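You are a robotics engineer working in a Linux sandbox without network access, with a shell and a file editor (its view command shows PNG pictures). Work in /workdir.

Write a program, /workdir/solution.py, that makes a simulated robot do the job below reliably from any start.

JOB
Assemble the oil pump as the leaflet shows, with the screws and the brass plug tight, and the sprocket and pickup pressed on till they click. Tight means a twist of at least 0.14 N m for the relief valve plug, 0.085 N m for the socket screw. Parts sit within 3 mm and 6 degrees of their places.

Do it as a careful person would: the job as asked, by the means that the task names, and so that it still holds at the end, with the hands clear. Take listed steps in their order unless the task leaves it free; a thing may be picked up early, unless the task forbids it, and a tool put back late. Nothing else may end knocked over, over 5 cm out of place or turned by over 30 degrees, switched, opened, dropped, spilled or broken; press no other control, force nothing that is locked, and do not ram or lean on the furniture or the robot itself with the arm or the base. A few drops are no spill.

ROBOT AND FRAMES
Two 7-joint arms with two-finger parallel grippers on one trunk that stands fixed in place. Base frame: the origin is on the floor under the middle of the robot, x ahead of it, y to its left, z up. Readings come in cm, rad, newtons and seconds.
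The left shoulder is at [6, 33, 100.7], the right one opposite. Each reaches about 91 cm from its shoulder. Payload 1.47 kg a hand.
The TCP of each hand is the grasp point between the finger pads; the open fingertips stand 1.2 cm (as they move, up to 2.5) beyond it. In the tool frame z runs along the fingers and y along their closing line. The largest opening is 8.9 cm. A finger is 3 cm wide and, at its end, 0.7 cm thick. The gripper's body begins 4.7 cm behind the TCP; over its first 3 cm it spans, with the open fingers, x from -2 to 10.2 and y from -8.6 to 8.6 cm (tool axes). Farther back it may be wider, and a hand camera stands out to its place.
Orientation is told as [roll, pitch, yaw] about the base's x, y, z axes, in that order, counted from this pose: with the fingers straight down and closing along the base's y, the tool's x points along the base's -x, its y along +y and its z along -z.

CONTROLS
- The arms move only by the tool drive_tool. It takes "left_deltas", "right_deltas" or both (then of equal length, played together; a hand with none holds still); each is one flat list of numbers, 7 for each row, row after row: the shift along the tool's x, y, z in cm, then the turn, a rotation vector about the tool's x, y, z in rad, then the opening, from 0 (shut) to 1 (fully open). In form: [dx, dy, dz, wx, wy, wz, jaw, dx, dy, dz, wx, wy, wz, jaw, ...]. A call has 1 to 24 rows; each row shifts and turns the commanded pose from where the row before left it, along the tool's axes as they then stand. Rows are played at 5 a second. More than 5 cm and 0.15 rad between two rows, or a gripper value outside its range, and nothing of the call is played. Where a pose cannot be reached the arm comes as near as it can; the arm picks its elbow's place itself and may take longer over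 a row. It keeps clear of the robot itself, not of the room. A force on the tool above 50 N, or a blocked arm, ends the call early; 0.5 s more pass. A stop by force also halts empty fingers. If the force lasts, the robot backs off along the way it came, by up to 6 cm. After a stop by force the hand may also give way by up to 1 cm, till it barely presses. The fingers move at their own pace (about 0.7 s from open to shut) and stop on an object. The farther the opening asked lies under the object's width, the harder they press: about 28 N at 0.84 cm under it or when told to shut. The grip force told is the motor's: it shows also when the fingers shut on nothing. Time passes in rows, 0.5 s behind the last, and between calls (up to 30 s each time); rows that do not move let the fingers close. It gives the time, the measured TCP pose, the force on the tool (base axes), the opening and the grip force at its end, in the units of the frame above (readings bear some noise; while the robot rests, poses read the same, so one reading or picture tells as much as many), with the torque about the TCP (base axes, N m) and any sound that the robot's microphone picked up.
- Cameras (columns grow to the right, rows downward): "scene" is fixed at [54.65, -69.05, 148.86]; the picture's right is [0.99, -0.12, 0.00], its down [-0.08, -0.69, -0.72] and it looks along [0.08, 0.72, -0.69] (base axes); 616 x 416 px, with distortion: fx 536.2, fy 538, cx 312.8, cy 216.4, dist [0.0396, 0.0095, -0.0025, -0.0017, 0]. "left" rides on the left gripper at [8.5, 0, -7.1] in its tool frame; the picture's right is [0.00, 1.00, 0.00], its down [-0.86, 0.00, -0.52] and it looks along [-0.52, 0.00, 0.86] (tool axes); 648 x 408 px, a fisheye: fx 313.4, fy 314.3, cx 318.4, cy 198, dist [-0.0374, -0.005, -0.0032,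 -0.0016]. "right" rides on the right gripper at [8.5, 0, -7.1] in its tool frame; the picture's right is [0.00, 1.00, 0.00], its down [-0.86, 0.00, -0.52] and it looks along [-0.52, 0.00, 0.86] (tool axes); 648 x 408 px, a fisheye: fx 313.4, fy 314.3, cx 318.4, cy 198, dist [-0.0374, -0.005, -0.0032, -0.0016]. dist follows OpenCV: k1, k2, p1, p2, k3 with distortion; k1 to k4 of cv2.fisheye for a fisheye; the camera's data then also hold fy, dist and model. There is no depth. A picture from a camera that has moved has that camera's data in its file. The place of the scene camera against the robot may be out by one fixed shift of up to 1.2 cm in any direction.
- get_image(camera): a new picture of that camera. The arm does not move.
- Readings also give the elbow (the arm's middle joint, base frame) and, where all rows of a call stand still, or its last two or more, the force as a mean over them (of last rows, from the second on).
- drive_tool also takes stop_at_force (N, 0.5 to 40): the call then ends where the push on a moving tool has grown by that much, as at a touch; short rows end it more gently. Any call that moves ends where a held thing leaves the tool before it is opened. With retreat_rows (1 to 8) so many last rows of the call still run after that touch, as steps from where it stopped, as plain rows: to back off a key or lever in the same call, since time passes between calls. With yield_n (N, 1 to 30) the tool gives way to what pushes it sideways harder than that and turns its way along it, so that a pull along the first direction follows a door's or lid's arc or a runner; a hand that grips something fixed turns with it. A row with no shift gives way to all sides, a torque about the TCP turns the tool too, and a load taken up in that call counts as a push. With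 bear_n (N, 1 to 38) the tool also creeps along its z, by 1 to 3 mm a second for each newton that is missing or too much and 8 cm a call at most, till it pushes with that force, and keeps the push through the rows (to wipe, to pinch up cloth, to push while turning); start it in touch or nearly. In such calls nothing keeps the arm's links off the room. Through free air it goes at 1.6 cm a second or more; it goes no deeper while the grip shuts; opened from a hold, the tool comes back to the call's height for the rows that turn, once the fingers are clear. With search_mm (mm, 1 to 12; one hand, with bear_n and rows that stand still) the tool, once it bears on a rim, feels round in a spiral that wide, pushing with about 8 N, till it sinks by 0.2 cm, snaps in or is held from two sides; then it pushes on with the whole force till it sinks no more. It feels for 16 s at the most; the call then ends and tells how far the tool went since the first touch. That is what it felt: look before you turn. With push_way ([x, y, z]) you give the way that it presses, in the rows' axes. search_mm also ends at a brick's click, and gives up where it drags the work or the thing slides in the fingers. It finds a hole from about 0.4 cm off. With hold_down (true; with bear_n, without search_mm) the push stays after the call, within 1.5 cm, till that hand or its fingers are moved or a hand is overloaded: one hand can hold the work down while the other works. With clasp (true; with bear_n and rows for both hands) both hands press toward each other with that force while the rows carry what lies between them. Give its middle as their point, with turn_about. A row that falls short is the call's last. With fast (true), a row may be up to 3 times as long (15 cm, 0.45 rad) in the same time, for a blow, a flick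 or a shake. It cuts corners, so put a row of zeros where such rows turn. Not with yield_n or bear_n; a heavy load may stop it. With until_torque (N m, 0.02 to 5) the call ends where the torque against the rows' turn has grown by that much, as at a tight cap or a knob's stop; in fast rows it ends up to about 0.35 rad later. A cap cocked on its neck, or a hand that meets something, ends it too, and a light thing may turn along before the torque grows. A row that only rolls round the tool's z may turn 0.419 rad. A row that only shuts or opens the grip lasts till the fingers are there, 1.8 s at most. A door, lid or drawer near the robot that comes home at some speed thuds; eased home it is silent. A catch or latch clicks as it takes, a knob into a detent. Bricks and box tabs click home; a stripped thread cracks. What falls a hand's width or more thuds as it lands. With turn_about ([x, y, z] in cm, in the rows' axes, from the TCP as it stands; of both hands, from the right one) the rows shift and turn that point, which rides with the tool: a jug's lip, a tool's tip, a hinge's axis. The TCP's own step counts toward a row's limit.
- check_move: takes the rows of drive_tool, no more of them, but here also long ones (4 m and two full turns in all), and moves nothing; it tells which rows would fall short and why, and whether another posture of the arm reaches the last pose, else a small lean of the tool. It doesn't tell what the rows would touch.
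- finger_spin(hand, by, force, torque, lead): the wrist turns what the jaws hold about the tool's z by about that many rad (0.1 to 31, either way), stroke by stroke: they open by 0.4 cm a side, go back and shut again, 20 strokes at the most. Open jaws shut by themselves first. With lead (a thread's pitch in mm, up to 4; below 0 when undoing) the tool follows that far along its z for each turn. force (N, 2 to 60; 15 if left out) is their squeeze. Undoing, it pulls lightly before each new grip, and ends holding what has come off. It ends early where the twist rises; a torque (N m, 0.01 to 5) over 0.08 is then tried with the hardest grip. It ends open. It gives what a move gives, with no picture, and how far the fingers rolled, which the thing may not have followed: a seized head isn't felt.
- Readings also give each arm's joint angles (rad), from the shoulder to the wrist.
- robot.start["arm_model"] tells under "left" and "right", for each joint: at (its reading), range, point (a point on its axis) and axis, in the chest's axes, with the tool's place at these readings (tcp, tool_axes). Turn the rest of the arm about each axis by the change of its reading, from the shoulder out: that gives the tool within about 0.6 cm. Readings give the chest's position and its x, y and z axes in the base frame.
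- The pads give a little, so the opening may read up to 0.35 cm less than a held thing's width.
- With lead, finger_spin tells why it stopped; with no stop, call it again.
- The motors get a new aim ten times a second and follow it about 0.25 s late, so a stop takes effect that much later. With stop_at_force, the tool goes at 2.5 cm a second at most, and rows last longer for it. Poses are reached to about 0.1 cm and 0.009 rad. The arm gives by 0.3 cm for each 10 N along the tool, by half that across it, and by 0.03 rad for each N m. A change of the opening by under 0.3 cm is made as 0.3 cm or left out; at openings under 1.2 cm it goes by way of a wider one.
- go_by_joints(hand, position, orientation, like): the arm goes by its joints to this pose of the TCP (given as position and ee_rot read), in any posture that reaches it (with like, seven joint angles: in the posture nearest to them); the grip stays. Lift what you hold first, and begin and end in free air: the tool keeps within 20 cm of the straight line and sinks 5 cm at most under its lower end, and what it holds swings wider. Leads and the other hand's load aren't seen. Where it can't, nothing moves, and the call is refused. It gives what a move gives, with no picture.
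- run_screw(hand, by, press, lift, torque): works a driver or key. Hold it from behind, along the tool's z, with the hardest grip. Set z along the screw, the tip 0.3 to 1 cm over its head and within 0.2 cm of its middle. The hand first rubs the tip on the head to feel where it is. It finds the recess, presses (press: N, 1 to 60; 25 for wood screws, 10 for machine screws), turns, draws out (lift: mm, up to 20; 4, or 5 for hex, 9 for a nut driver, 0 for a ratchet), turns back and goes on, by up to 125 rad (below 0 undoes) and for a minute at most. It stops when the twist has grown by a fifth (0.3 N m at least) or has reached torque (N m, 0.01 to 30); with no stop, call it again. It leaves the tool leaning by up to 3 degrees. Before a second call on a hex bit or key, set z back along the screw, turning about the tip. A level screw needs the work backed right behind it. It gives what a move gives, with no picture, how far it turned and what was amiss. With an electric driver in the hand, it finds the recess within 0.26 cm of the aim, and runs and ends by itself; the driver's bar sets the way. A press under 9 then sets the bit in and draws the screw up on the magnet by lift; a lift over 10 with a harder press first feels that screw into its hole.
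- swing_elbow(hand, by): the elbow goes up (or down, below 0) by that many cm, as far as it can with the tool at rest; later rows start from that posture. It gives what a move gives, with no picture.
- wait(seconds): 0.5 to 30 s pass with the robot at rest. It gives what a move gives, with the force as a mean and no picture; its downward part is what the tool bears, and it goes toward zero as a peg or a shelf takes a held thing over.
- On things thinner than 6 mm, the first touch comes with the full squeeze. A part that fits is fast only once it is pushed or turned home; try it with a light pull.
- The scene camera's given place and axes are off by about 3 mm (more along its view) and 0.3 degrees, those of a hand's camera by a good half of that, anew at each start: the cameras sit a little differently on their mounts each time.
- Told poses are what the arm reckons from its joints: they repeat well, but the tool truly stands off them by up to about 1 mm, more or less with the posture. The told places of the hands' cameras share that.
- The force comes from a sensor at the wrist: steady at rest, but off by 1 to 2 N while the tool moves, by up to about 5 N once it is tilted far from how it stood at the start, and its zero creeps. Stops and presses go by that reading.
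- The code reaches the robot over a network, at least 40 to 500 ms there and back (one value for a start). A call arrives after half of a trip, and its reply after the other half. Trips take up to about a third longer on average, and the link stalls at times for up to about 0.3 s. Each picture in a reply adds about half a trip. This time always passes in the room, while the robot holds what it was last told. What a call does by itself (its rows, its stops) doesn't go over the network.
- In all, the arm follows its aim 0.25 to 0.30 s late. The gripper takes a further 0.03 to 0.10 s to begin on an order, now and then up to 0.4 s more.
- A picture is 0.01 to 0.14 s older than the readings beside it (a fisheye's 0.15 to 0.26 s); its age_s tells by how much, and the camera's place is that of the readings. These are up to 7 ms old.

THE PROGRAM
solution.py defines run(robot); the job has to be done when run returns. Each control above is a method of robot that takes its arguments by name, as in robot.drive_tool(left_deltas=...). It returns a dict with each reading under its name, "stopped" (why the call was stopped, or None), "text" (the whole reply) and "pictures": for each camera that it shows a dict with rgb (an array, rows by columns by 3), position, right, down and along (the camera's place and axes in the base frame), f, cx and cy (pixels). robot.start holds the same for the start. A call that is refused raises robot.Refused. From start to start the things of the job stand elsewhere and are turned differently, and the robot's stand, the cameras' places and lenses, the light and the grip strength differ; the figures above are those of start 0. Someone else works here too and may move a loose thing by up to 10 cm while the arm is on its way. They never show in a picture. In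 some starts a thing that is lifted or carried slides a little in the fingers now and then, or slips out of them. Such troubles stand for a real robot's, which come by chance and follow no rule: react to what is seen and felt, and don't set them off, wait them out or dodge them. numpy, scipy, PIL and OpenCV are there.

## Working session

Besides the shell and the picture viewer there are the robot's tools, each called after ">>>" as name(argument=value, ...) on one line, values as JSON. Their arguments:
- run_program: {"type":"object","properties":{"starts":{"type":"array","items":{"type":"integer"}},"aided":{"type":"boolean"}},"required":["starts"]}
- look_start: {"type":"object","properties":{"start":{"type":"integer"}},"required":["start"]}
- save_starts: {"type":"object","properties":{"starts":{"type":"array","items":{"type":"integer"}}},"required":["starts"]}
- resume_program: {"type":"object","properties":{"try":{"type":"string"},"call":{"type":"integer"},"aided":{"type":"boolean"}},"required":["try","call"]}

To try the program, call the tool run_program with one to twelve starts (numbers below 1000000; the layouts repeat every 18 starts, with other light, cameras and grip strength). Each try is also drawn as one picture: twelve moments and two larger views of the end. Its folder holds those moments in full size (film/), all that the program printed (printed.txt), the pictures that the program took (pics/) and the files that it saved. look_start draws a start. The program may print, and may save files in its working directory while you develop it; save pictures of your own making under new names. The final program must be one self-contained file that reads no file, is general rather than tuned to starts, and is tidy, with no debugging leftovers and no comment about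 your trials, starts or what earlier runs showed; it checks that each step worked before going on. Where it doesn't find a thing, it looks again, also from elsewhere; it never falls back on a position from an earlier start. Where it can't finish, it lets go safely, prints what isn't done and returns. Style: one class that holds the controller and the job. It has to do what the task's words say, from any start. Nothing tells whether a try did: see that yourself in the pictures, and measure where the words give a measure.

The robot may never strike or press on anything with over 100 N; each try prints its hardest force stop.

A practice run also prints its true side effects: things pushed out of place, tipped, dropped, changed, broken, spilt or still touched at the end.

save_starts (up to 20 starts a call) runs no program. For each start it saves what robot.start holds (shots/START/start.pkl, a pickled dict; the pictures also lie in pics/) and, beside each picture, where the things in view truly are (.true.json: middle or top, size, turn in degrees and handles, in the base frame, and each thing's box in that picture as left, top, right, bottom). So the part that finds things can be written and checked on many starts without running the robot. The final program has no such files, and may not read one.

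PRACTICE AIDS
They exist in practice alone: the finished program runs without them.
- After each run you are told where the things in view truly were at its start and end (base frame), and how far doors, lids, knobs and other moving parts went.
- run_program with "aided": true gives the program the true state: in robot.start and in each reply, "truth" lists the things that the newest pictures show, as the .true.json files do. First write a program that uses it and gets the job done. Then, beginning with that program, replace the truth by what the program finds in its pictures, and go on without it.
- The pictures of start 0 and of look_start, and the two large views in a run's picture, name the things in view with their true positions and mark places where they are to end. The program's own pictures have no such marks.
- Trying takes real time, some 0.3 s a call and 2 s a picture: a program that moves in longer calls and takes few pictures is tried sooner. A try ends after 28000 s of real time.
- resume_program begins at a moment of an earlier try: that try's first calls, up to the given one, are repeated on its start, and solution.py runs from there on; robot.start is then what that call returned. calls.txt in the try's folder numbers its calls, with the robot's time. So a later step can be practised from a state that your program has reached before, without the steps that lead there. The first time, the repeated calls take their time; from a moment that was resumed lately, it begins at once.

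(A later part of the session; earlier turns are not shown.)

>>> run_program(starts=[0], aided=true)

```text
start 0: the program ran to its end; ended at 69 s after 55 calls; force stops 0; side effects: none; picture: runs/003_start0/film.png
truly, at the start (base frame, cm): pump housing middle [72.6, -1.0, 76.7], turned -119.0 degrees; dowel pin middle [59.0, 23.0, 75.9], turned -90.0 degrees; dowel pin middle [59.0, 19.0, 75.9], turned -90.0 degrees; idler spindle middle [59.0, 14.5, 76.2], turned -90.0 degrees; idler gear middle [72.1, 12.6, 75.1], turned -88.0 degrees; drive gear middle [64.0, 14.5, 78.2], turned -90.0 degrees; relief plunger middle [64.0, 23.0, 75.6], turned -90.0 degrees; relief spring middle [64.0, 19.0, 75.8], turned -90.0 degrees; pump cover middle [72.6, 22.9, 75.3], turned -86.0 degrees; socket screw middle [58.9, -18.1, 75.8], turned -90.0 degrees; socket screw middle [58.9, -21.7, 75.8], turned -90.0 degrees; socket screw middle [58.9, -25.3, 75.8], turned -90.0 degrees; socket screw middle [58.9, -28.9, 75.8], turned -90.0 degrees; relief valve plug middle [63.9, -18.7, 75.8], turned -90.0 degrees; drive sprocket middle [59.4, -1.8, 74.8], turned -130.0 degrees; oil pickup middle [63.9, -23.9, 77.9], turned -90.0 degrees
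truly, at the end (base frame, cm): pump housing middle [72.6, -1.0, 76.7], turned -119.0 degrees; idler spindle middle [59.0, 14.5, 76.2], turned -90.0 degrees; idler gear middle [72.1, 12.6, 75.1], turned -88.0 degrees; drive gear middle [64.0, 14.5, 78.2], turned -90.0 degrees; relief plunger middle [64.0, 23.0, 75.6], turned -90.0 degrees; relief spring middle [64.0, 19.0, 75.8], turned -90.0 degrees; pump cover middle [72.6, 22.9, 75.3], turned -86.0 degrees; socket screw middle [58.9, -18.1, 75.8], turned -90.0 degrees; socket screw middle [58.9, -21.7, 75.8], turned -90.0 degrees; socket screw middle [58.9, -25.3, 75.8], turned -90.0 degrees; socket screw middle [58.9, -28.9, 75.8], turned -90.0 degrees; relief valve plug middle [63.9, -18.7, 75.8], turned -90.0 degrees; drive sprocket middle [59.4, -1.8, 74.8], turned -130.0 degrees; oil pickup middle [63.9, -23.9, 77.9], turned -90.0 degrees; t-handle hex key middle [75.6, -26.4, 79.7], turned -90.0 degrees; pump leaflet middle [99.9, -2.3, 87.3], turned -79.0 degrees
] t 32.6 []
go right [74. -1. 92.] err [ 11.53 -10.36   2.79] [ 0.002 -0.529  0.001] None [0.3, 0.2, 0.4] t 33.8 []
go right [74. -1. 86.] err [ 9.85 -8.98  7.61] [ 0.011 -0.459 -0.002] None [-0.2, -0.3, 0.4] t 34.9 []
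go right [74. -1. 92.] err [ 9.43 -8.83  1.51] [-0.    -0.445 -0.002] None [0.0, -0.4, 0.1] t 36.5 []
go right [73. -1. 92.] err [ 9.64 -8.3   1.44] [-0.1   -0.411  0.463] None [0.2, -0.2, 0.3] t 37.6 []
go right [73. -1. 84.] err [ 8.18 -7.17  8.22] [-0.085 -0.361  0.397] None [-0.7, -0.1, 0.4] t 38.7 []
go right [73. -1. 92.] err [ 7.21 -6.67  0.11] [-0.079 -0.329  0.366] None [0.3, -0.6, 0.5] t 40.4 []
go right [74. 13. 92.] err [  6.  -20.3   0.1] [ 0.005 -0.333 -0.128] None [0.0, -0.7, 0.2] t 41.5 []
go right [74. 13. 84.] err [  5.75 -20.09   7.86] [ 0.006 -0.324 -0.119] None [0.2, -0.4, 0.0] t 42.6 []
go right [74. 13. 92.] err [  5.72 -19.76  -0.08] [ 0.008 -0.326 -0.118] None [0.2, -0.6, 0.0] t 44.3 []
go right [74. 23. 92.] err [  5.44 -29.45  -0.17] [ 0.008 -0.319 -0.118] None [0.2, -0.5, 0.1] t 45.4 []
go right [74. 23. 82.] err [  5.27 -29.21   9.77] [ 0.006 -0.317 -0.119] None [0.2, -0.3, -0.2] t 46.5 []
go right [74. 23. 92.] err [  5.13 -28.95  -0.27] [ 0.006 -0.315 -0.119] None [0.2, -0.6, 0.1] t 48.1 []
go right [62. 19. 92.] err [ 13.69 -20.33  -0.28] [ 0.012 -0.256 -0.094] None [-0.4, 0.0, 0.3] t 49.8 []
go right [62. 19. 86.] err [ 11.48 -17.51   4.83] [ 0.012 -0.219 -0.081] None [0.2, -0.3, 0.1] t 51.1 []
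go right [62. 19. 92.] err [ 10.07 -15.71  -1.03] [ 0.013 -0.202 -0.073] None [-0.3, -0.2, 0.5] t 52.8 []
go right [61. -2. 92.] err [-0.07 -0.05 -0.01] [0.    0.    0.002] None [0.3, -0.2, 0.2] t 54.9 []
go right [61. -2. 82.] err [0.07 0.12 0.  ] [-0.002  0.003  0.002] None [0.3, 0.4, 0.0] t 56.5 []
go right [61. -2. 92.] err [-0.1  -0.1  -0.03] [ 0.002 -0.005  0.   ] None [0.4, -0.5, 0.4] t 58.5 []
go right [ 63. -23.  92.] err [-0.08  0.09  0.02] [0.005 0.004 0.002] None [-0.3, -0.2, 0.4] t 60.5 []
go right [ 63. -23.  85.] err [ 0.11 -0.1   0.08] [-0.007  0.    -0.009] None [-0.4, -0.4, 0.1] t 61.8 []
go right [ 63. -23.  92.] err [-0.09  0.06 -0.04] [ 0.003 -0.005  0.   ] None [0.1, -0.2, 0.4] t 63.8 []
go right [ 75. -24.  92.] err [ 0.   -0.04 -0.05] [ 0.003  0.002 -0.   ] None [0.0, -0.1, -0.2] t 65.6 []
go right [ 75. -24.  92.] err [ 0.01  0.02 -0.09] [-0.007  0.001  0.002] None [-0.2, -0.2, -0.1] t 66.8 []
go right [ 75. -24.  92.] err [0.01 0.   0.1 ] [ 0.004 -0.001  0.001] None [0.1, -0.2, 0.4] t 68.5 []
```

```bash
cd /workdir; ls runs/003_start0 runs/003_start0/*/; cut -c1-400 runs/003_start0/printed.txt | head -70; head -c 1500 runs/003_start0/calls.txt
```

```text
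runs/003_start0:
a0.pkl
calls.txt
film
film.png
l0.pkl
l1.pkl
l2.pkl
l3.pkl
l4.pkl
l5.pkl
l6.pkl
l7.pkl
l8.pkl
p0.pkl
p1.pkl
p2.pkl
p3.pkl
p4.pkl
p5.pkl
p6.pkl
p7.pkl
pics
printed.txt
s.pkl
solution.py

runs/003_start0/film/:
00_0s.png
01_6s.png
02_14s.png
03_20s.png
04_27s.png
05_31s.png
06_42s.png
07_47s.png
08_53s.png
09_58s.png
10_64s.png
11_69s.png

runs/003_start0/pics/:
000_left.json
000_left.png
000_right.json
000_right.png
000_scene.json
000_scene.png
004_right.json
004_right.png
007_right.json
007_right.png
009_right.json
009_right.png
011_right.json
011_right.png
014_right.json
014_right.png
016_right.json
016_right.png
018_right.json
018_right.png
021_right.json
021_right.png
023_right.json
023_right.png
025_right.json
025_right.png
026_scene.json
026_scene.png
030_right.json
030_right.png
035_right.json
035_right.png
040_right.json
040_right.png
044_right.json
044_right.png
049_right.json
049_right.png
054_right.json
054_right.png
059_right.json
059_right.png
064_right.json
064_right.png
[{'name': 'pump housing', 'centre': [72.6, -1.0, 76.7], 'size': [13.1, 6.8, 5.4], 'yaw': -119.0, 'tilt': 0, 'foot_top_z': [74.0, 79.4]}, {'name': 'dowel pin', 'centre': [59.0, 23.0, 75.9], 'size': [0.8, 0.8, 2.4], 'yaw': -90.0, 'tilt': 0, 'foot_top_z': [74.7, 77.1]}, {'name': 'dowel pin', 'centre': [59.0, 19.0, 75.9], 'size': [0.8, 0.8, 2.4], 'yaw': -90.0, 'tilt': 0, 'foot_top_z': [74.7, 77.1]}, {
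go left [ 45.  40. 106.] err [-0.04 -0.07 -0.03] [ 0.     0.    -0.002] None [0.0, -0.3, 0.0] t 2.7 []
clock: 2.7
left_position: [44.96, 39.93, 105.97]
left_ee_rot: [0.0, 0.0, -0.002]
left_contact_force: [0.0, -0.3, 0.0]
left_wrist_torque: [0.04, 0.0, -0.01]
left_grip_width: 8.87
left_gripper_force: 0.0
left_joint angles: [0.742, -0.415, -0.752, 2.058, -0.284, 1.401, -3.061]
left_elbow: [2.3, 41.32, 129.1]
right_position: [41.15, -21.26, 108.35]
right_ee_rot: [0.0, 0.0, -0.001]
right_contact_force: [0.3, 0.2, -0.3]
right_wrist_torque: [-0.03, 0.04, 0.01]
right_grip_width: 8.87
right_gripper_force: 0.1
right_joint angles: [1.379, -0.578, -0.778, 2.051, -0.393, 1.529, -2.433]
right_elbow: [7.2, -46.3, 127.31]
left joints allow a turn about the tool's z of: [0.698, -6.283]
chest position: [-0.01, -0.0, 100.69]
chest axes: [[1.0, 0.0, 0.0], [0.0, 1.0, 0.0], [0.0, 0.0, 1.0]]
dict_keys(['stopped', 'text', 'clock', 'left_position', 'left_ee_rot', 'left_contact_force', 'left_wrist_torque', 'left_grip_width', 'left_gripper_force', 'left_joint angles', 'left_elbow', 'right_position', 'right_ee_rot', 'right_contact_force', 'right_wrist_torque', 'right_grip_width', 'right_gripper_force', 'right_joint angles', 'right_elbow', "left joints allow a turn about the tool's z of", '
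go right [ 70.  -4. 100.] err [ 0.   -0.03 -0.06] [0.    0.    0.003] None [0.1, -0.7, 0.4] t 5.8 []
taken
dict_keys(['stopped', 'text', 'taken', 'truth', 'pictures'])
go right [ 96.69 -17.   102.  ] err [-11.06   5.39  -0.81] [-0.001 -0.002  0.003] None [0.1, -0.3, 0.1] t 14.4 []
go right [ 96.69  -4.   102.  ] err [-11.04  -7.62  -0.82] [ 0.    -0.002  0.   ] None [0.1, -0.2, 0.3] t 16.2 []
go right [ 96.69   9.   102.  ] err [-11.13 -20.52  -0.85] [0. 0. 0.] None [-0.1, -0.6, 0.1] t 17.9 []
go right [94.14  9.   95.  ] err [ -8.56 -20.27   6.02] [ 0.    -0.002  0.   ] None [-0.5, -0.4, 0.0] t 19.9 []
go right [94.14 -4.   95.  ] err [-8.57 -7.2   5.92] [-0.    -0.002 -0.002] None [-0.1, -0.8, -0.3] t 21.6 []
go right [ 94.14 -17.    95.  ] err [-8.48  5.68  5.8 ] [ 0.    -0.002  0.   ] None [-0.3, -0.5, 0.1] t 23.2 []
go right [ 91.23 -17.    87.  ] err [-3.66  3.49  8.57] [ 0.    -0.004  0.   ] None [0.2, -0.7, 0.5] t 27.0 []
go right [91.23 -4.   87.  ] err [-3.71 -9.2   8.22] [ 0.    -0.004  0.   ] None [0.0, -0.6, -0.2] t 28.7 []
go right [91.23  9.   87.  ] err [ -3.73 -21.88   8.17] [ 0.007 -0.006  0.002] None [0.1, -0.4, 0.3] t 30.4 []
go right [75.  0. 95.] err [ 11.48 -12.19   0.  ] [ 0.004 -0.564 -0.001] None [-0.3, -0.4, -0.2] t 32.6 []
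go right [74. -1. 92.] err [ 11.53 -10.36   2.79] [ 0.002 -0.529  0.001] None [0.3, 0.2, 0.4] t 33.8 []
go right [74. -1. 86.] err [ 9.85 -8.98  7.61] [ 0.011 -0.459 -0.002] None [-0.2, -0.3, 0.4] t 34.9 []
go right [74. -1. 92.] err [ 9.43 -8.83  1.51] [-0.    -0.445 -0.002] None [0.0, -0.4, 0.1] t 36.5 []
go right [73. -1. 92.] err [ 9.64 -8.3   1.44] [-0.1   -0.411  0.463] None [0.2, -0.2, 0.3] t 37.6 []
go right [73. -1. 84.] err [ 8.18 -7.17  8.22] [-0.085 -0.361  0.397] None [-0.7, -0.1, 0.4] t 38.7 []
go right [73. -1. 92.] err [ 7.21 -6.67  0.11] [-0.079 -0.329  0.366] None [0.3, -0.6, 0.5] t 40.4 []
go right [74. 13. 92.] err [  6.  -20.3   0.1] [ 0.005 -0.333 -0.128] None [0.0, -0.7, 0.2] t 41.5 []
go right [74. 13. 84.] err [  5.75 -20.09   7.86] [ 0.006 -0.324 -0.119] None [0.2, -0.4, 0.0] t 42.6 []
go right [74. 13. 92.] err [  5.72 -19.76  -0.08] [ 0.008 -0.326 -0.118] None [0.2, -0.6, 0.0] t 44.3 []
go right [74. 23. 92.] err [  5.44 -29.45  -0.17] [ 0.008 -0.319 -0.118] None [0.2, -0.5, 0.1] t 45.4 []
go right [74. 23. 82.] err [  5.27 -29.21   9.77] [ 0.006 -0.317 -0.119] None [0.2, -0.3, -0.2] t 46.5 []
go right [74. 23. 92.] err [  5.13 -28.95  -0.27] [ 0.006 -0.315 -0.119] None [0.2, -0.6, 0.1] t 48.1 []
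go right [62. 19. 92.] err [ 13.69 -20.33  -0.28] [ 0.012 -0.256 -0.094] None [-0.4, 0.0, 0.3] t 49.8 []
go right [62. 19. 86.] err [ 11.48 -17.51   4.83] [ 0.012 -0.219 -0.081] None [0.2, -0.3, 0.1] t 51.1 []
go right [62. 19. 92.] err [ 10.07 -15.71  -1.03] [ 0.013 -0.202 -0.073] None [-0.3, -0.2, 0.5] t 52.8 []
go right [61. -2. 92.] err [-0.07 -0.05 -0.01] [0.    0.    0.002] None [0.3, -0.2, 0.2] t 54.9 []
go right [61. -2. 82.] err [0.07 0.12 0.  ] [-0.002  0.003  0.002] None [0.3, 0.4, 0.0] t 56.5 []
go right [61. -2. 92.] err [-0.1  -0.1  -0.03] [ 0.002 -0.005  0.   ] None [0.4, -0.5, 0.4] t 58.5 []
go right [ 63. -23.  92.] err [-0.08  0.09  0.02] [0.005 0.004 0.002] None [-0.3, -0.2, 0.4] t 60.5 []
go right [ 63. -23.  85.] err [ 0.11 -0.1   0.08] [-0.007  0.    -0.009] None [-0.4, -0.4, 0.1] t 61.8 []
go right [ 63. -23.  92.] err [-0.09  0.06 -0.04] [ 0.003 -0.005  0.   ] None [0.1, -0.2, 0.4] t 63.8 []
go right [ 75. -24.  92.] err [ 0.   -0.04 -0.05] [ 0.003  0.002 -0.   ] None [0.0, -0.1, -0.2] t 65.6 []
go right [ 75. -24.  92.] err [ 0.01  0.02 -0.09] [-0.007  0.001  0.002] None [-0.2, -0.2, -0.1] t 66.8 []
go right [ 75. -24.  92.] err [0.01 0.   0.1 ] [ 0.004 -0.001  0.001] None [0.1, -0.2, 0.4] t 68.5 []
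1 2.7 s drive_tool
2 5.8 s drive_tool
3 6.3 s get_image
4 14.4 s drive_tool
5 14.8 s get_image
6 16.2 s drive_tool
7 16.6 s get_image
8 17.9 s drive_tool
9 18.3 s get_image
10 19.9 s drive_tool
11 20.3 s get_image
12 21.6 s drive_tool
13 22.0 s get_image
14 23.2 s drive_tool
15 23.6 s get_image
16 27.0 s drive_tool
17 27.4 s get_image
18 28.7 s drive_tool
19 29.1 s get_image
20 30.4 s drive_tool
21 30.7 s get_image
22 31.3 s get_image
23 32.6 s drive_tool
24 33.8 s drive_tool
25 34.9 s drive_tool
26 35.2 s get_image
27 36.5 s drive_tool
28 37.6 s drive_tool
29 38.7 s drive_tool
30 39.1 s get_image
31 40.4 s drive_tool
32 41.5 s drive_tool
33 42.6 s drive_tool
34 43.0 s get_image
35 44.3 s drive_tool
36 45.4 s drive_tool
37 46.5 s drive_tool
38 46.9 s get_image
39 48.1 s drive_tool
40 49.8 s drive_tool
41 51.1 s drive_tool
42 51.4 s get_image
43 52.8 s drive_tool
44 54.9 s drive_tool
45 56.5 s drive_tool
46 56.8 s get_image
47 58.5 s drive_tool
48 60.5 s drive_tool
49 61.8 s drive_tool
50 62.2 s get_image
51 63.8 s drive_tool
52 65.6 s drive_tool
53 66.8 s drive_tool
54 67.2 s get_image
55 68.5 s drive_tool
```

View /workdir/runs/003_start0/film.png

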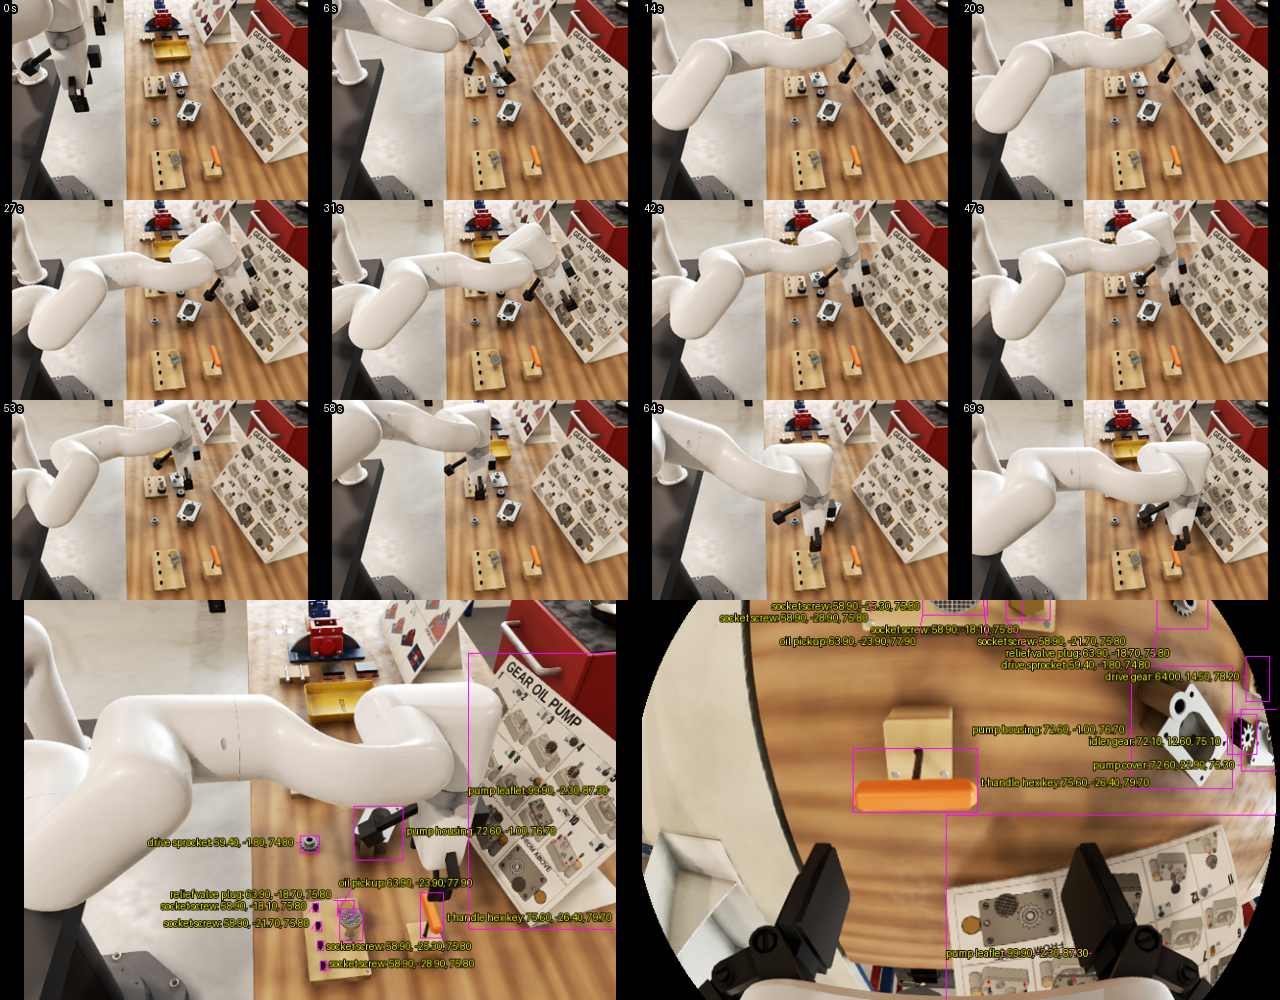

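```bash
cd /workdir; cat > dev/cam.py <<'E'
import numpy as np, cv2, pickle, json
def proj(P,X):
    X=np.asarray(X,float); d=X-np.asarray(P['position'])
    x,y,z=d@np.asarray(P['right']),d@np.asarray(P['down']),d@np.asarray(P['along'])
    k=P['dist']
    if P['model']=='fisheye':
        r=np.hypot(x,y)+1e-12; t=np.arctan2(r,z); t2=t*t
        s=t*(1+t2*(k[0]+t2*(k[1]+t2*(k[2]+t2*k[3]))))/r
        return np.stack([P['cx']+P['f']*x*s,P['cy']+P['fy']*y*s],-1)
    x,y=x/z,y/z; r2=x*x+y*y; s=1+r2*(k[0]+r2*(k[1]+r2*k[4]))
    return np.stack([P['cx']+P['f']*(x*s+2*k[2]*x*y+k[3]*(r2+2*x*x)),P['cy']+P['fy']*(y*s+k[2]*(r2+2*y*y)+2*k[3]*x*y)],-1)
def plane(P,o,ex,ey,w,h,res):
    u=(np.arange(int(w*res))+.5)/res-w/2; v=(np.arange(int(h*res))+.5)/res-h/2
    X=np.asarray(o,float)+u[None,:,None]*np.asarray(ex,float)+v[:,None,None]*np.asarray(ey,float)
    uv=proj(P,X).astype(np.float32)
    return cv2.remap(P['rgb'],uv[...,0],uv[...,1],cv2.INTER_CUBIC)
def load(f): return pickle.load(open(f,'rb'))
def save(f,im): cv2.imwrite(f,im[:,:,::-1] if im.ndim==3 else im)
E
python3 - <<'E'
import sys; sys.path.insert(0,'dev')
from cam import *
a=np.radians(-79)
ex=np.array([np.cos(a),np.sin(a),0]); n=np.array([-np.sin(a),np.cos(a),0])
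for k in ['l0','l6']:
    P=load(f'runs/003_start0/{k}.pkl'); print(P['position'],[t for t in P['truth'] if 'leaf' in t['name']])
    t=np.radians(22); ey=-(n*np.sin(t)+np.array([0,0,np.cos(t)]))
    save(f'dev/{k}.png',plane(P,[98.5,-2.3,88],ex,ey,48,34,32))
E
```

```text
[ 74.59 -11.66 102.11] []
[ 76.48 -13.47  96.48] []
```

View /workdir/dev/l0.png

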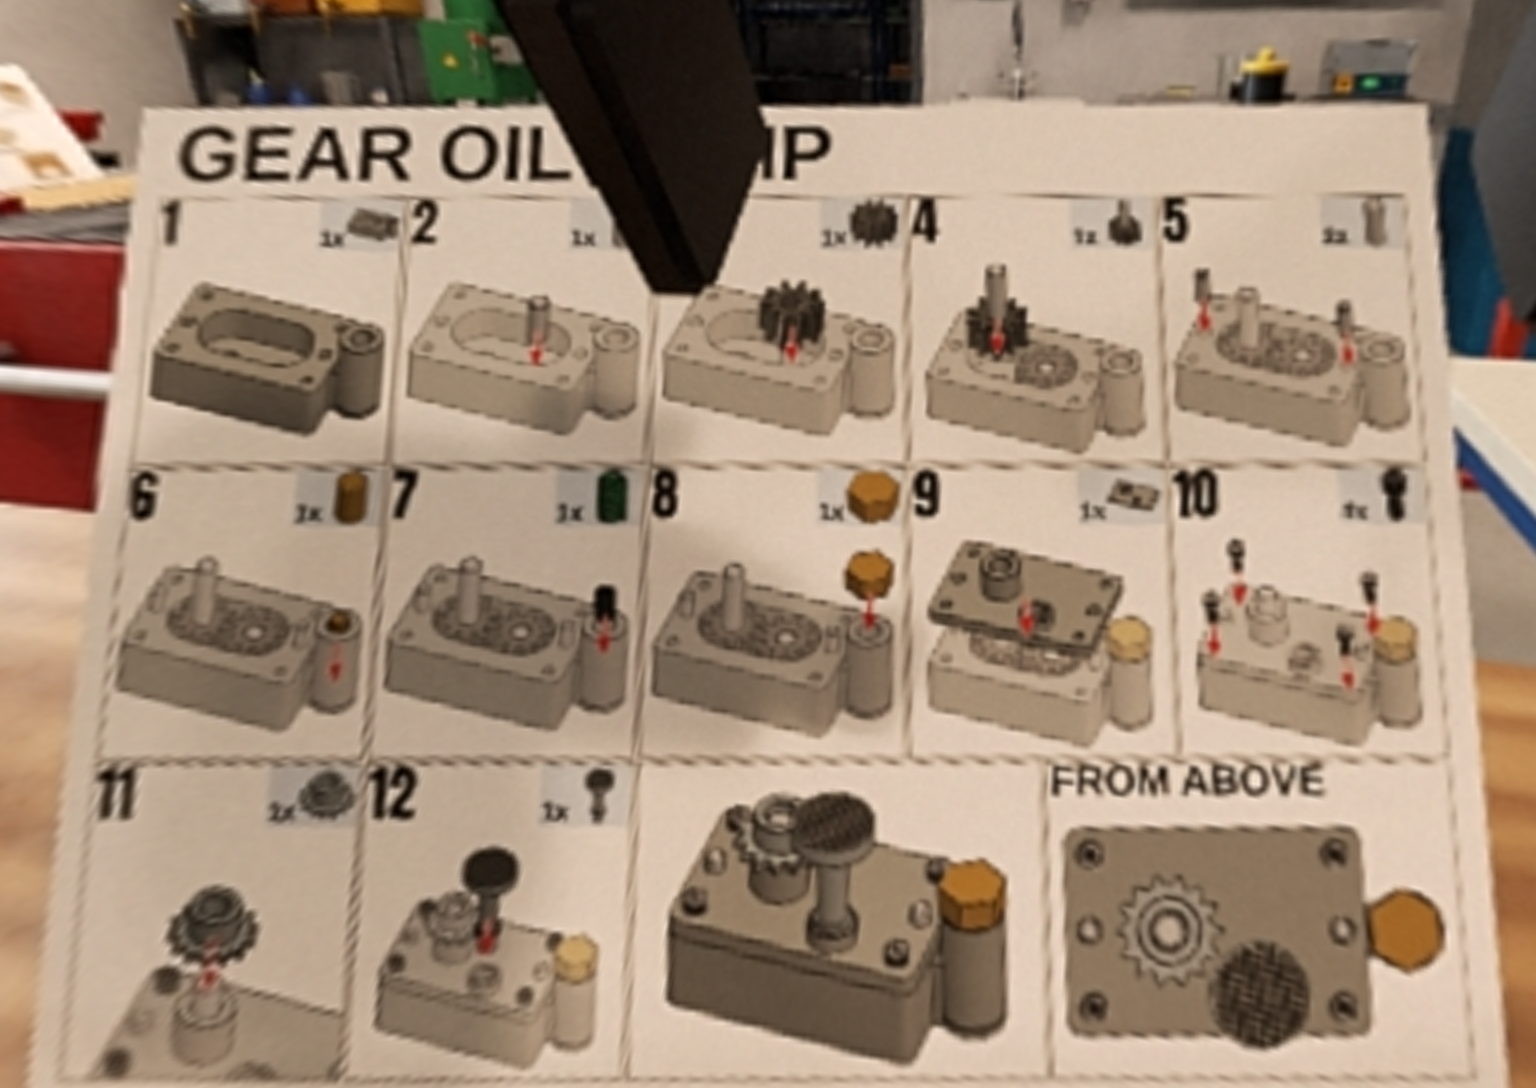

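```bash
cd /workdir; python3 - <<'E'
import sys; sys.path.insert(0,'dev')
from cam import *
ims=[load(f'runs/003_start0/{k}.pkl')['rgb'] for k in ['p5','p6','p4','p2']]
m=np.vstack([np.hstack(ims[:2]),np.hstack(ims[2:])])
save('dev/v.png',cv2.resize(m,None,fx=1.4,fy=1.4,interpolation=cv2.INTER_CUBIC))
for t in load('runs/003_start0/p7.pkl')['truth']: 
    if 'key' in t['name'] or 'leaf' in t['name']: print(t)
E
```

```text
{'name': 't-handle hex key', 'centre': [75.6, -26.4, 79.7], 'size': [7.2, 1.6, 10.2], 'yaw': -90.0, 'tilt': 2, 'foot_top_z': [74.5, 84.9], 'handles': [[75.7, -26.2, 83.9]]}
{'name': 'pump leaflet', 'centre': [99.9, -2.3, 87.3], 'size': [42.0, 19.3, 26.5], 'yaw': -79.0, 'tilt': 0, 'foot_top_z': [74.0, 100.5]}
```

View /workdir/dev/v.png

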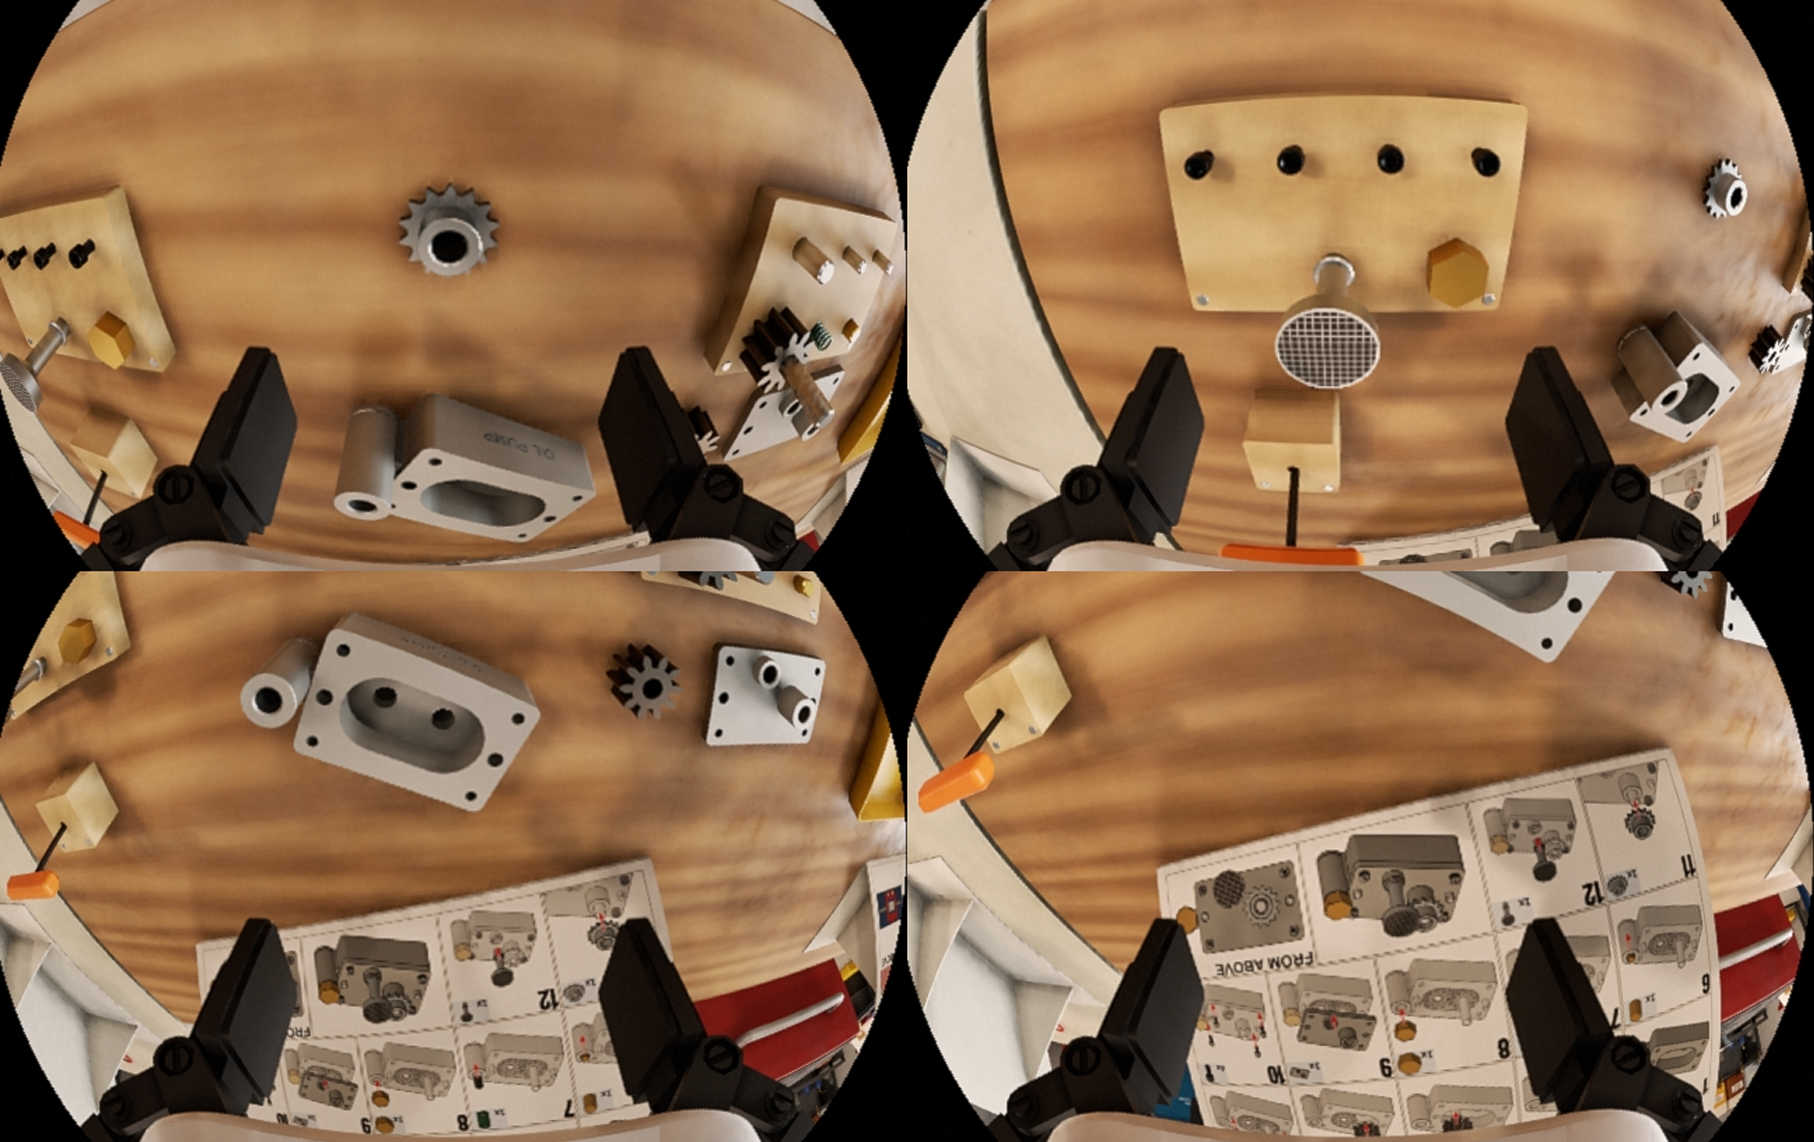

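```bash
cd /workdir; cat > dev/base.py <<'E'
import numpy as np, cv2, pickle, time
from scipy.spatial.transform import Rotation as Rot
R0=np.diag([-1.,1,-1])
def rot(roll=0,pitch=0,yaw=0): return Rot.from_euler('xyz',[roll,pitch,yaw]).as_matrix()@R0
def ori(yaw,lean=(0,0)): return Rot.from_rotvec([lean[1],-lean[0],0]).as_matrix()@rot(0,0,yaw)
SH={'left':np.array([6,33,100.7]),'right':np.array([6,-33,100.7])}
def stretch(h,p,R):
    c=np.asarray(p)-24.7*R[:,2]-SH[h]; a=c@R[:,2]
    return np.hypot(np.linalg.norm(c-a*R[:,2])-7.6,a)
class B:
    def __init__(s,robot):
        s.r=robot; s.last=robot.start; s.yaw={}; s.lean={}; s.jaw={}
        for h in('left','right'):
            s.yaw[h]=s.last[h+'_ee_rot'][2]; s.lean[h]=np.zeros(2); s.jaw[h]=min(1,s.last[h+'_grip_width']/8.87)
    def pose(s,h): return np.array(s.last[h+'_position'],float),rot(*s.last[h+'_ee_rot'])
    def go(s,h,p,yaw=None,lean=(0,0),jaw=None,step=4.0,astep=0.14,**kw):
        p0,Ra=s.pose(h)
        yaw=s.yaw[h] if yaw is None else np.radians(yaw); lean=np.radians(lean)
        if jaw is not None: s.jaw[h]=jaw
        p=np.array(p,float)
        st=stretch(h,p,ori(yaw,lean))
        if st>64.2: print('SKIP',h,p,st); return None
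        n=int(max(1,np.ceil(np.linalg.norm(p-p0)/step),np.ceil((abs(yaw-s.yaw[h])+np.linalg.norm(lean-s.lean[h])+.02)/astep)))
        rows=[];Rc=Ra
        for i in range(n):
            t=(i+1)/n; Rn=ori(s.yaw[h]+(yaw-s.yaw[h])*t,s.lean[h]+(lean-s.lean[h])*t)
            rows.append(list(Rc.T@(p-p0)/n)+list(Rot.from_matrix(Rc.T@Rn).as_rotvec())+[s.jaw[h]]); Rc=Rn
        for i in range(0,n,24):
            s.last=s.r.drive_tool(**{h+'_deltas':[float(v) for r in rows[i:i+24] for v in r]},**kw)
        s.yaw[h]=yaw; s.lean[h]=lean
        q,Rq=s.pose(h)
        print('go',h,np.round(p,2),round(np.degrees(yaw)),'st %.1f'%st,'err',np.round(q-p,2),np.round(Rot.from_matrix(Rq@Rc.T).as_rotvec(),3),s.last['stopped'],s.last[h+'_contact_force'],'t',s.last['clock'],s.last[h+'_joint angles'])
        return s.last
    def row(s,h,r,n=1,**kw):
        s.last=s.r.drive_tool(**{h+'_deltas':[float(v) for v in list(r)+[s.jaw[h]]]*n},**kw)
        print('row',r,s.last[h+'_position'],s.last[h+'_ee_rot'],s.last[h+'_grip_width'],s.last['clock'])
    def snap(s,cam,name):
        s.last=s.r.wait(seconds=0.5)
        r=s.r.get_image(camera=cam); P=r['pictures'][cam]
        pickle.dump(dict(P,truth=r.get('truth'),read={k:v for k,v in s.last.items() if k not in('pictures','truth','arm_model')}),open(f'{name}.pkl','wb'))
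        return r
E
cat dev/base.py > solution.py; cat >> solution.py <<'E'
def run(robot):
    b=B(robot); h='right'
    b.go(h,[60,-10,95],0)
    b.go(h,[64.6,-1.1,85],0)
    for k in range(3): b.row(h,[0]*6)
    for k in range(8): b.row(h,[0.03,0,0,0,0,0])
    for k in range(8): b.row(h,[-0.03,0,0,0,0,0])
    for k in range(4): b.row(h,[0,0.03,0,0,0,0])
    for k in range(4): b.row(h,[0,0,0,0,0.002,0])
    for k in range(5): b.go(h,[64.6,-1.1,85],0)
    for i,y in enumerate((0,-60,-120,-180,-240,-300)):
        b.go(h,[64.6,-1.1,84],y); b.snap(h,f'h{i}')
    for i,(y,l) in enumerate((( -180,(30,0)),(-90,(0,30)),(-270,(0,-30)))):
        b.go(h,[64.6,-1.1,84],y,l); b.snap(h,f'ht{i}')
    b.go(h,[70,-10,90],-180,(30,0))
    b.go(h,[77,-9.8,79],-180,(30,0)); b.snap(h,'sp0')
    b.go(h,[73,-9.8,78],-180,(30,0)); b.snap(h,'sp1')
    b.go(h,[73,-15,92],-180,(30,0))
    b.go(h,[72,-26,89],-180,(20,0)); b.snap(h,'k0')
    b.go(h,[74,-26,88],-90); b.snap(h,'k1')
    b.go(h,[74,-26,88],0); b.snap(h,'k2')
    b.go(h,[62,-23,86],0); b.snap(h,'r0')
    b.go(h,[62,-23,86],-90); b.snap(h,'r1')
    b.go(h,[62,-23,86],-180); b.snap(h,'r2')
    b.go(h,[56,-23,86],0)
    b.go(h,[56,-23,79],0); b.snap(h,'r3')
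    b.go(h,[52,-21,79],0,(15,0)); b.snap(h,'r4')
    b.go(h,[56,-35,90],0)
    b.go(h,[66,-40,90],0)
    for j in (1,0.75,0.5,0.25,0.1,0):
        b.jaw[h]=j; b.row(h,[0]*6,4); b.snap(h,f'f{int(j*100)}')
    h='left'
    b.go(h,[55,22,98],0)
    for i,y in enumerate((0,90,180,270)):
        b.go(h,[61.5,19,86],y); b.snap(h,f'q{i}')
    b.go(h,[61.5,16,86],180,(30,0)); b.snap(h,'q4')
    b.go(h,[71.5,22,90],180,(30,0))
    b.go(h,[71.5,22,81],180,(30,0)); b.snap(h,'c0')
    b.go(h,[78,12.8,81],180,(30,0)); b.snap(h,'g0')
    b.go(h,[75,12.8,80],180,(30,0)); b.snap(h,'g1')
    b.go(h,[72,22,86],180); b.go(h,[72,22,81],180); b.snap(h,'c1')
    b.go(h,[72,22,88],180); b.go(h,[72,22,88],90); b.go(h,[72,22,81],90); b.snap(h,'c2')
    b.go(h,[72,22,92],90); b.go(h,[55,19,90],0); b.go(h,[56,19,79],0); b.snap(h,'q5')
    b.go(h,[52,19,80],0,(18,0)); b.snap(h,'q6')
    b.go(h,[55,19,90],0)
E
```

```text
(no output)
```

>>> run_program(starts=[10], aided=true)

```text
start 10: the program crashed; ended at 138 s after 121 calls; force stops 0; side effects: none; picture: runs/004_start10/film.png
truly, at the start (base frame, cm): pump housing middle [64.6, -1.1, 76.7], turned -81.0 degrees; dowel pin middle [59.0, 23.0, 75.9], turned -90.0 degrees; dowel pin middle [59.0, 19.0, 75.9], turned -90.0 degrees; idler spindle middle [59.0, 14.5, 76.2], turned -90.0 degrees; idler gear middle [78.1, 12.8, 75.1], turned -76.0 degrees; drive gear middle [64.0, 14.5, 78.2], turned -90.0 degrees; relief plunger middle [64.0, 23.0, 75.6], turned -90.0 degrees; relief spring middle [64.0, 19.0, 75.8], turned -90.0 degrees; pump cover middle [71.5, 22.1, 75.3], turned -90.0 degrees; socket screw middle [58.9, -18.1, 75.8], turned -90.0 degrees; socket screw middle [58.9, -21.7, 75.8], turned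 -90.0 degrees; socket screw middle [58.9, -25.3, 75.8], turned -90.0 degrees; socket screw middle [58.9, -28.9, 75.8], turned -90.0 degrees; relief valve plug middle [63.9, -18.7, 75.8], turned -90.0 degrees; drive sprocket middle [77.0, -9.8, 74.8], turned -72.0 degrees; oil pickup middle [63.9, -23.9, 77.9], turned -90.0 degrees
truly, at the end (base frame, cm): pump housing middle [64.6, -1.1, 76.7], turned -81.0 degrees; dowel pin middle [59.0, 23.0, 75.9], turned -90.0 degrees; dowel pin middle [59.0, 19.0, 75.9], turned -90.0 degrees; idler spindle middle [59.0, 14.5, 76.2], turned -90.0 degrees; idler gear middle [78.1, 12.8, 75.1], turned -76.0 degrees; drive gear middle [64.0, 14.5, 78.2], turned -90.0 degrees; relief plunger middle [64.0, 23.0, 75.6], turned -90.0 degrees; relief spring middle [64.0, 19.0, 75.8], turned -90.0 degrees; pump cover middle [71.5, 22.1, 75.3], turned -90.0 degrees; socket screw middle [58.9, -18.1, 75.8], turned -90.0 degrees; socket screw middle [58.9, -21.7, 75.8], turned -90.0 degrees; socket screw middle [58.9, -25.3, 75.8], turned -90.0 degrees; socket screw middle [58.9, -28.9, 75.8], turned -90.0 degrees; relief valve plug middle [63.9, -18.7, 75.8], turned -90.0 degrees; drive sprocket middle [77.0, -9.8, 74.8], turned -72.0 degrees; oil pickup middle [63.9, -23.9, 77.9], turned -90.0 degrees
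0, 0.1] t 101.8 [0.298, 0.258, -0.105, 2.044, 0.031, 0.836, -2.965]
go right [ 56. -23.  79.] 0 st 43.5 err [-0.1  -0.06 -0.02] [-0.005  0.003 -0.002] None [-0.2, 0.0, -0.3] t 102.9 [0.281, 0.394, -0.084, 2.08, 0.045, 0.674, -2.972]
go right [ 52. -21.  79.] 0 st 34.0 err [ 0.03 -0.03  0.02] [0.007 0.002 0.006] None [0.1, -0.1, 0.0] t 105.4 [0.414, 0.229, -0.154, 2.447, -0.124, 0.218, -2.759]
go right [ 56. -35.  90.] 0 st 44.7 err [0.   0.05 0.04] [-0.003  0.     0.   ] None [-0.2, 0.0, -0.3] t 109.1 [-0.654, 0.213, 0.649, 2.028, -0.162, 0.948, -3.063]
go right [ 66. -40.  90.] 0 st 54.6 err [-0.1  -0.01  0.14] [-0.003  0.     0.   ] None [0.0, -0.3, -0.3] t 111.0 [-0.546, 0.569, 0.557, 1.541, -0.325, 1.124, -3.061]
row [0, 0, 0, 0, 0, 0] [65.89, -40.0, 90.13] [-0.003, 0.0, 0.0] 8.89 112.5
row [0, 0, 0, 0, 0, 0] [65.92, -40.09, 90.13] [-0.003, 0.0, 0.0] 6.67 115.5
row [0, 0, 0, 0, 0, 0] [65.92, -40.09, 90.13] [-0.003, 0.0, 0.0] 4.41 118.6
row [0, 0, 0, 0, 0, 0] [65.92, -40.09, 90.13] [-0.003, 0.0, 0.0] 2.18 121.5
row [0, 0, 0, 0, 0, 0] [65.92, -40.1, 90.13] [-0.003, 0.0, 0.0] 0.82 124.4
row [0, 0, 0, 0, 0, 0] [65.92, -40.09, 90.13] [-0.003, 0.0, 0.0] 0.0 127.3
go left [55. 22. 98.] 0 st 48.0 err [ 0.04 -0.07 -0.03] [0.004 0.    0.002] None [-0.2, 0.4, -0.4] t 132.8 [1.41, 1.058, -1.791, 1.798, 1.019, 1.644, 2.677]
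go left [61.5 19.  86. ] 0 st 50.6 err [ 0.02 -0.02 -0.04] [-0.001  0.002  0.   ] None [-0.1, -0.1, 0.0] t 134.2 [1.227, 1.206, -1.515, 1.663, 1.211, 1.487, 2.731]
go left [61.5 19.  86. ] 90 st 50.6 err [-0.08  0.04  0.03] [ 0.     0.    -1.189] None [-0.9, 0.5, 0.1] t 136.9 [1.197, 1.552, -1.806, 1.655, 1.531, 1.805, 3.06]
Traceback (most recent call last):
  File "solution.py", line 76, in run
    b.go(h,[61.5,19,86],y); b.snap(h,f'q{i}')
    ~~~~^^^^^^^^^^^^^^^^^^
  File "solution.py", line 29, in go
    s.last=s.r.drive_tool(**{h+'_deltas':[float(v) for r in rows[i:i+24] for v in r]},**kw)
           ~~~~~~~~~~~~~~^^^^^^^^^^^^^^^^^^^^^^^^^^^^^^^^^^^^^^^^^^^^^^^^^^^^^^^^^^^^^^^^^^
Refused: row 1 steps farther than a row can; nothing moved
```

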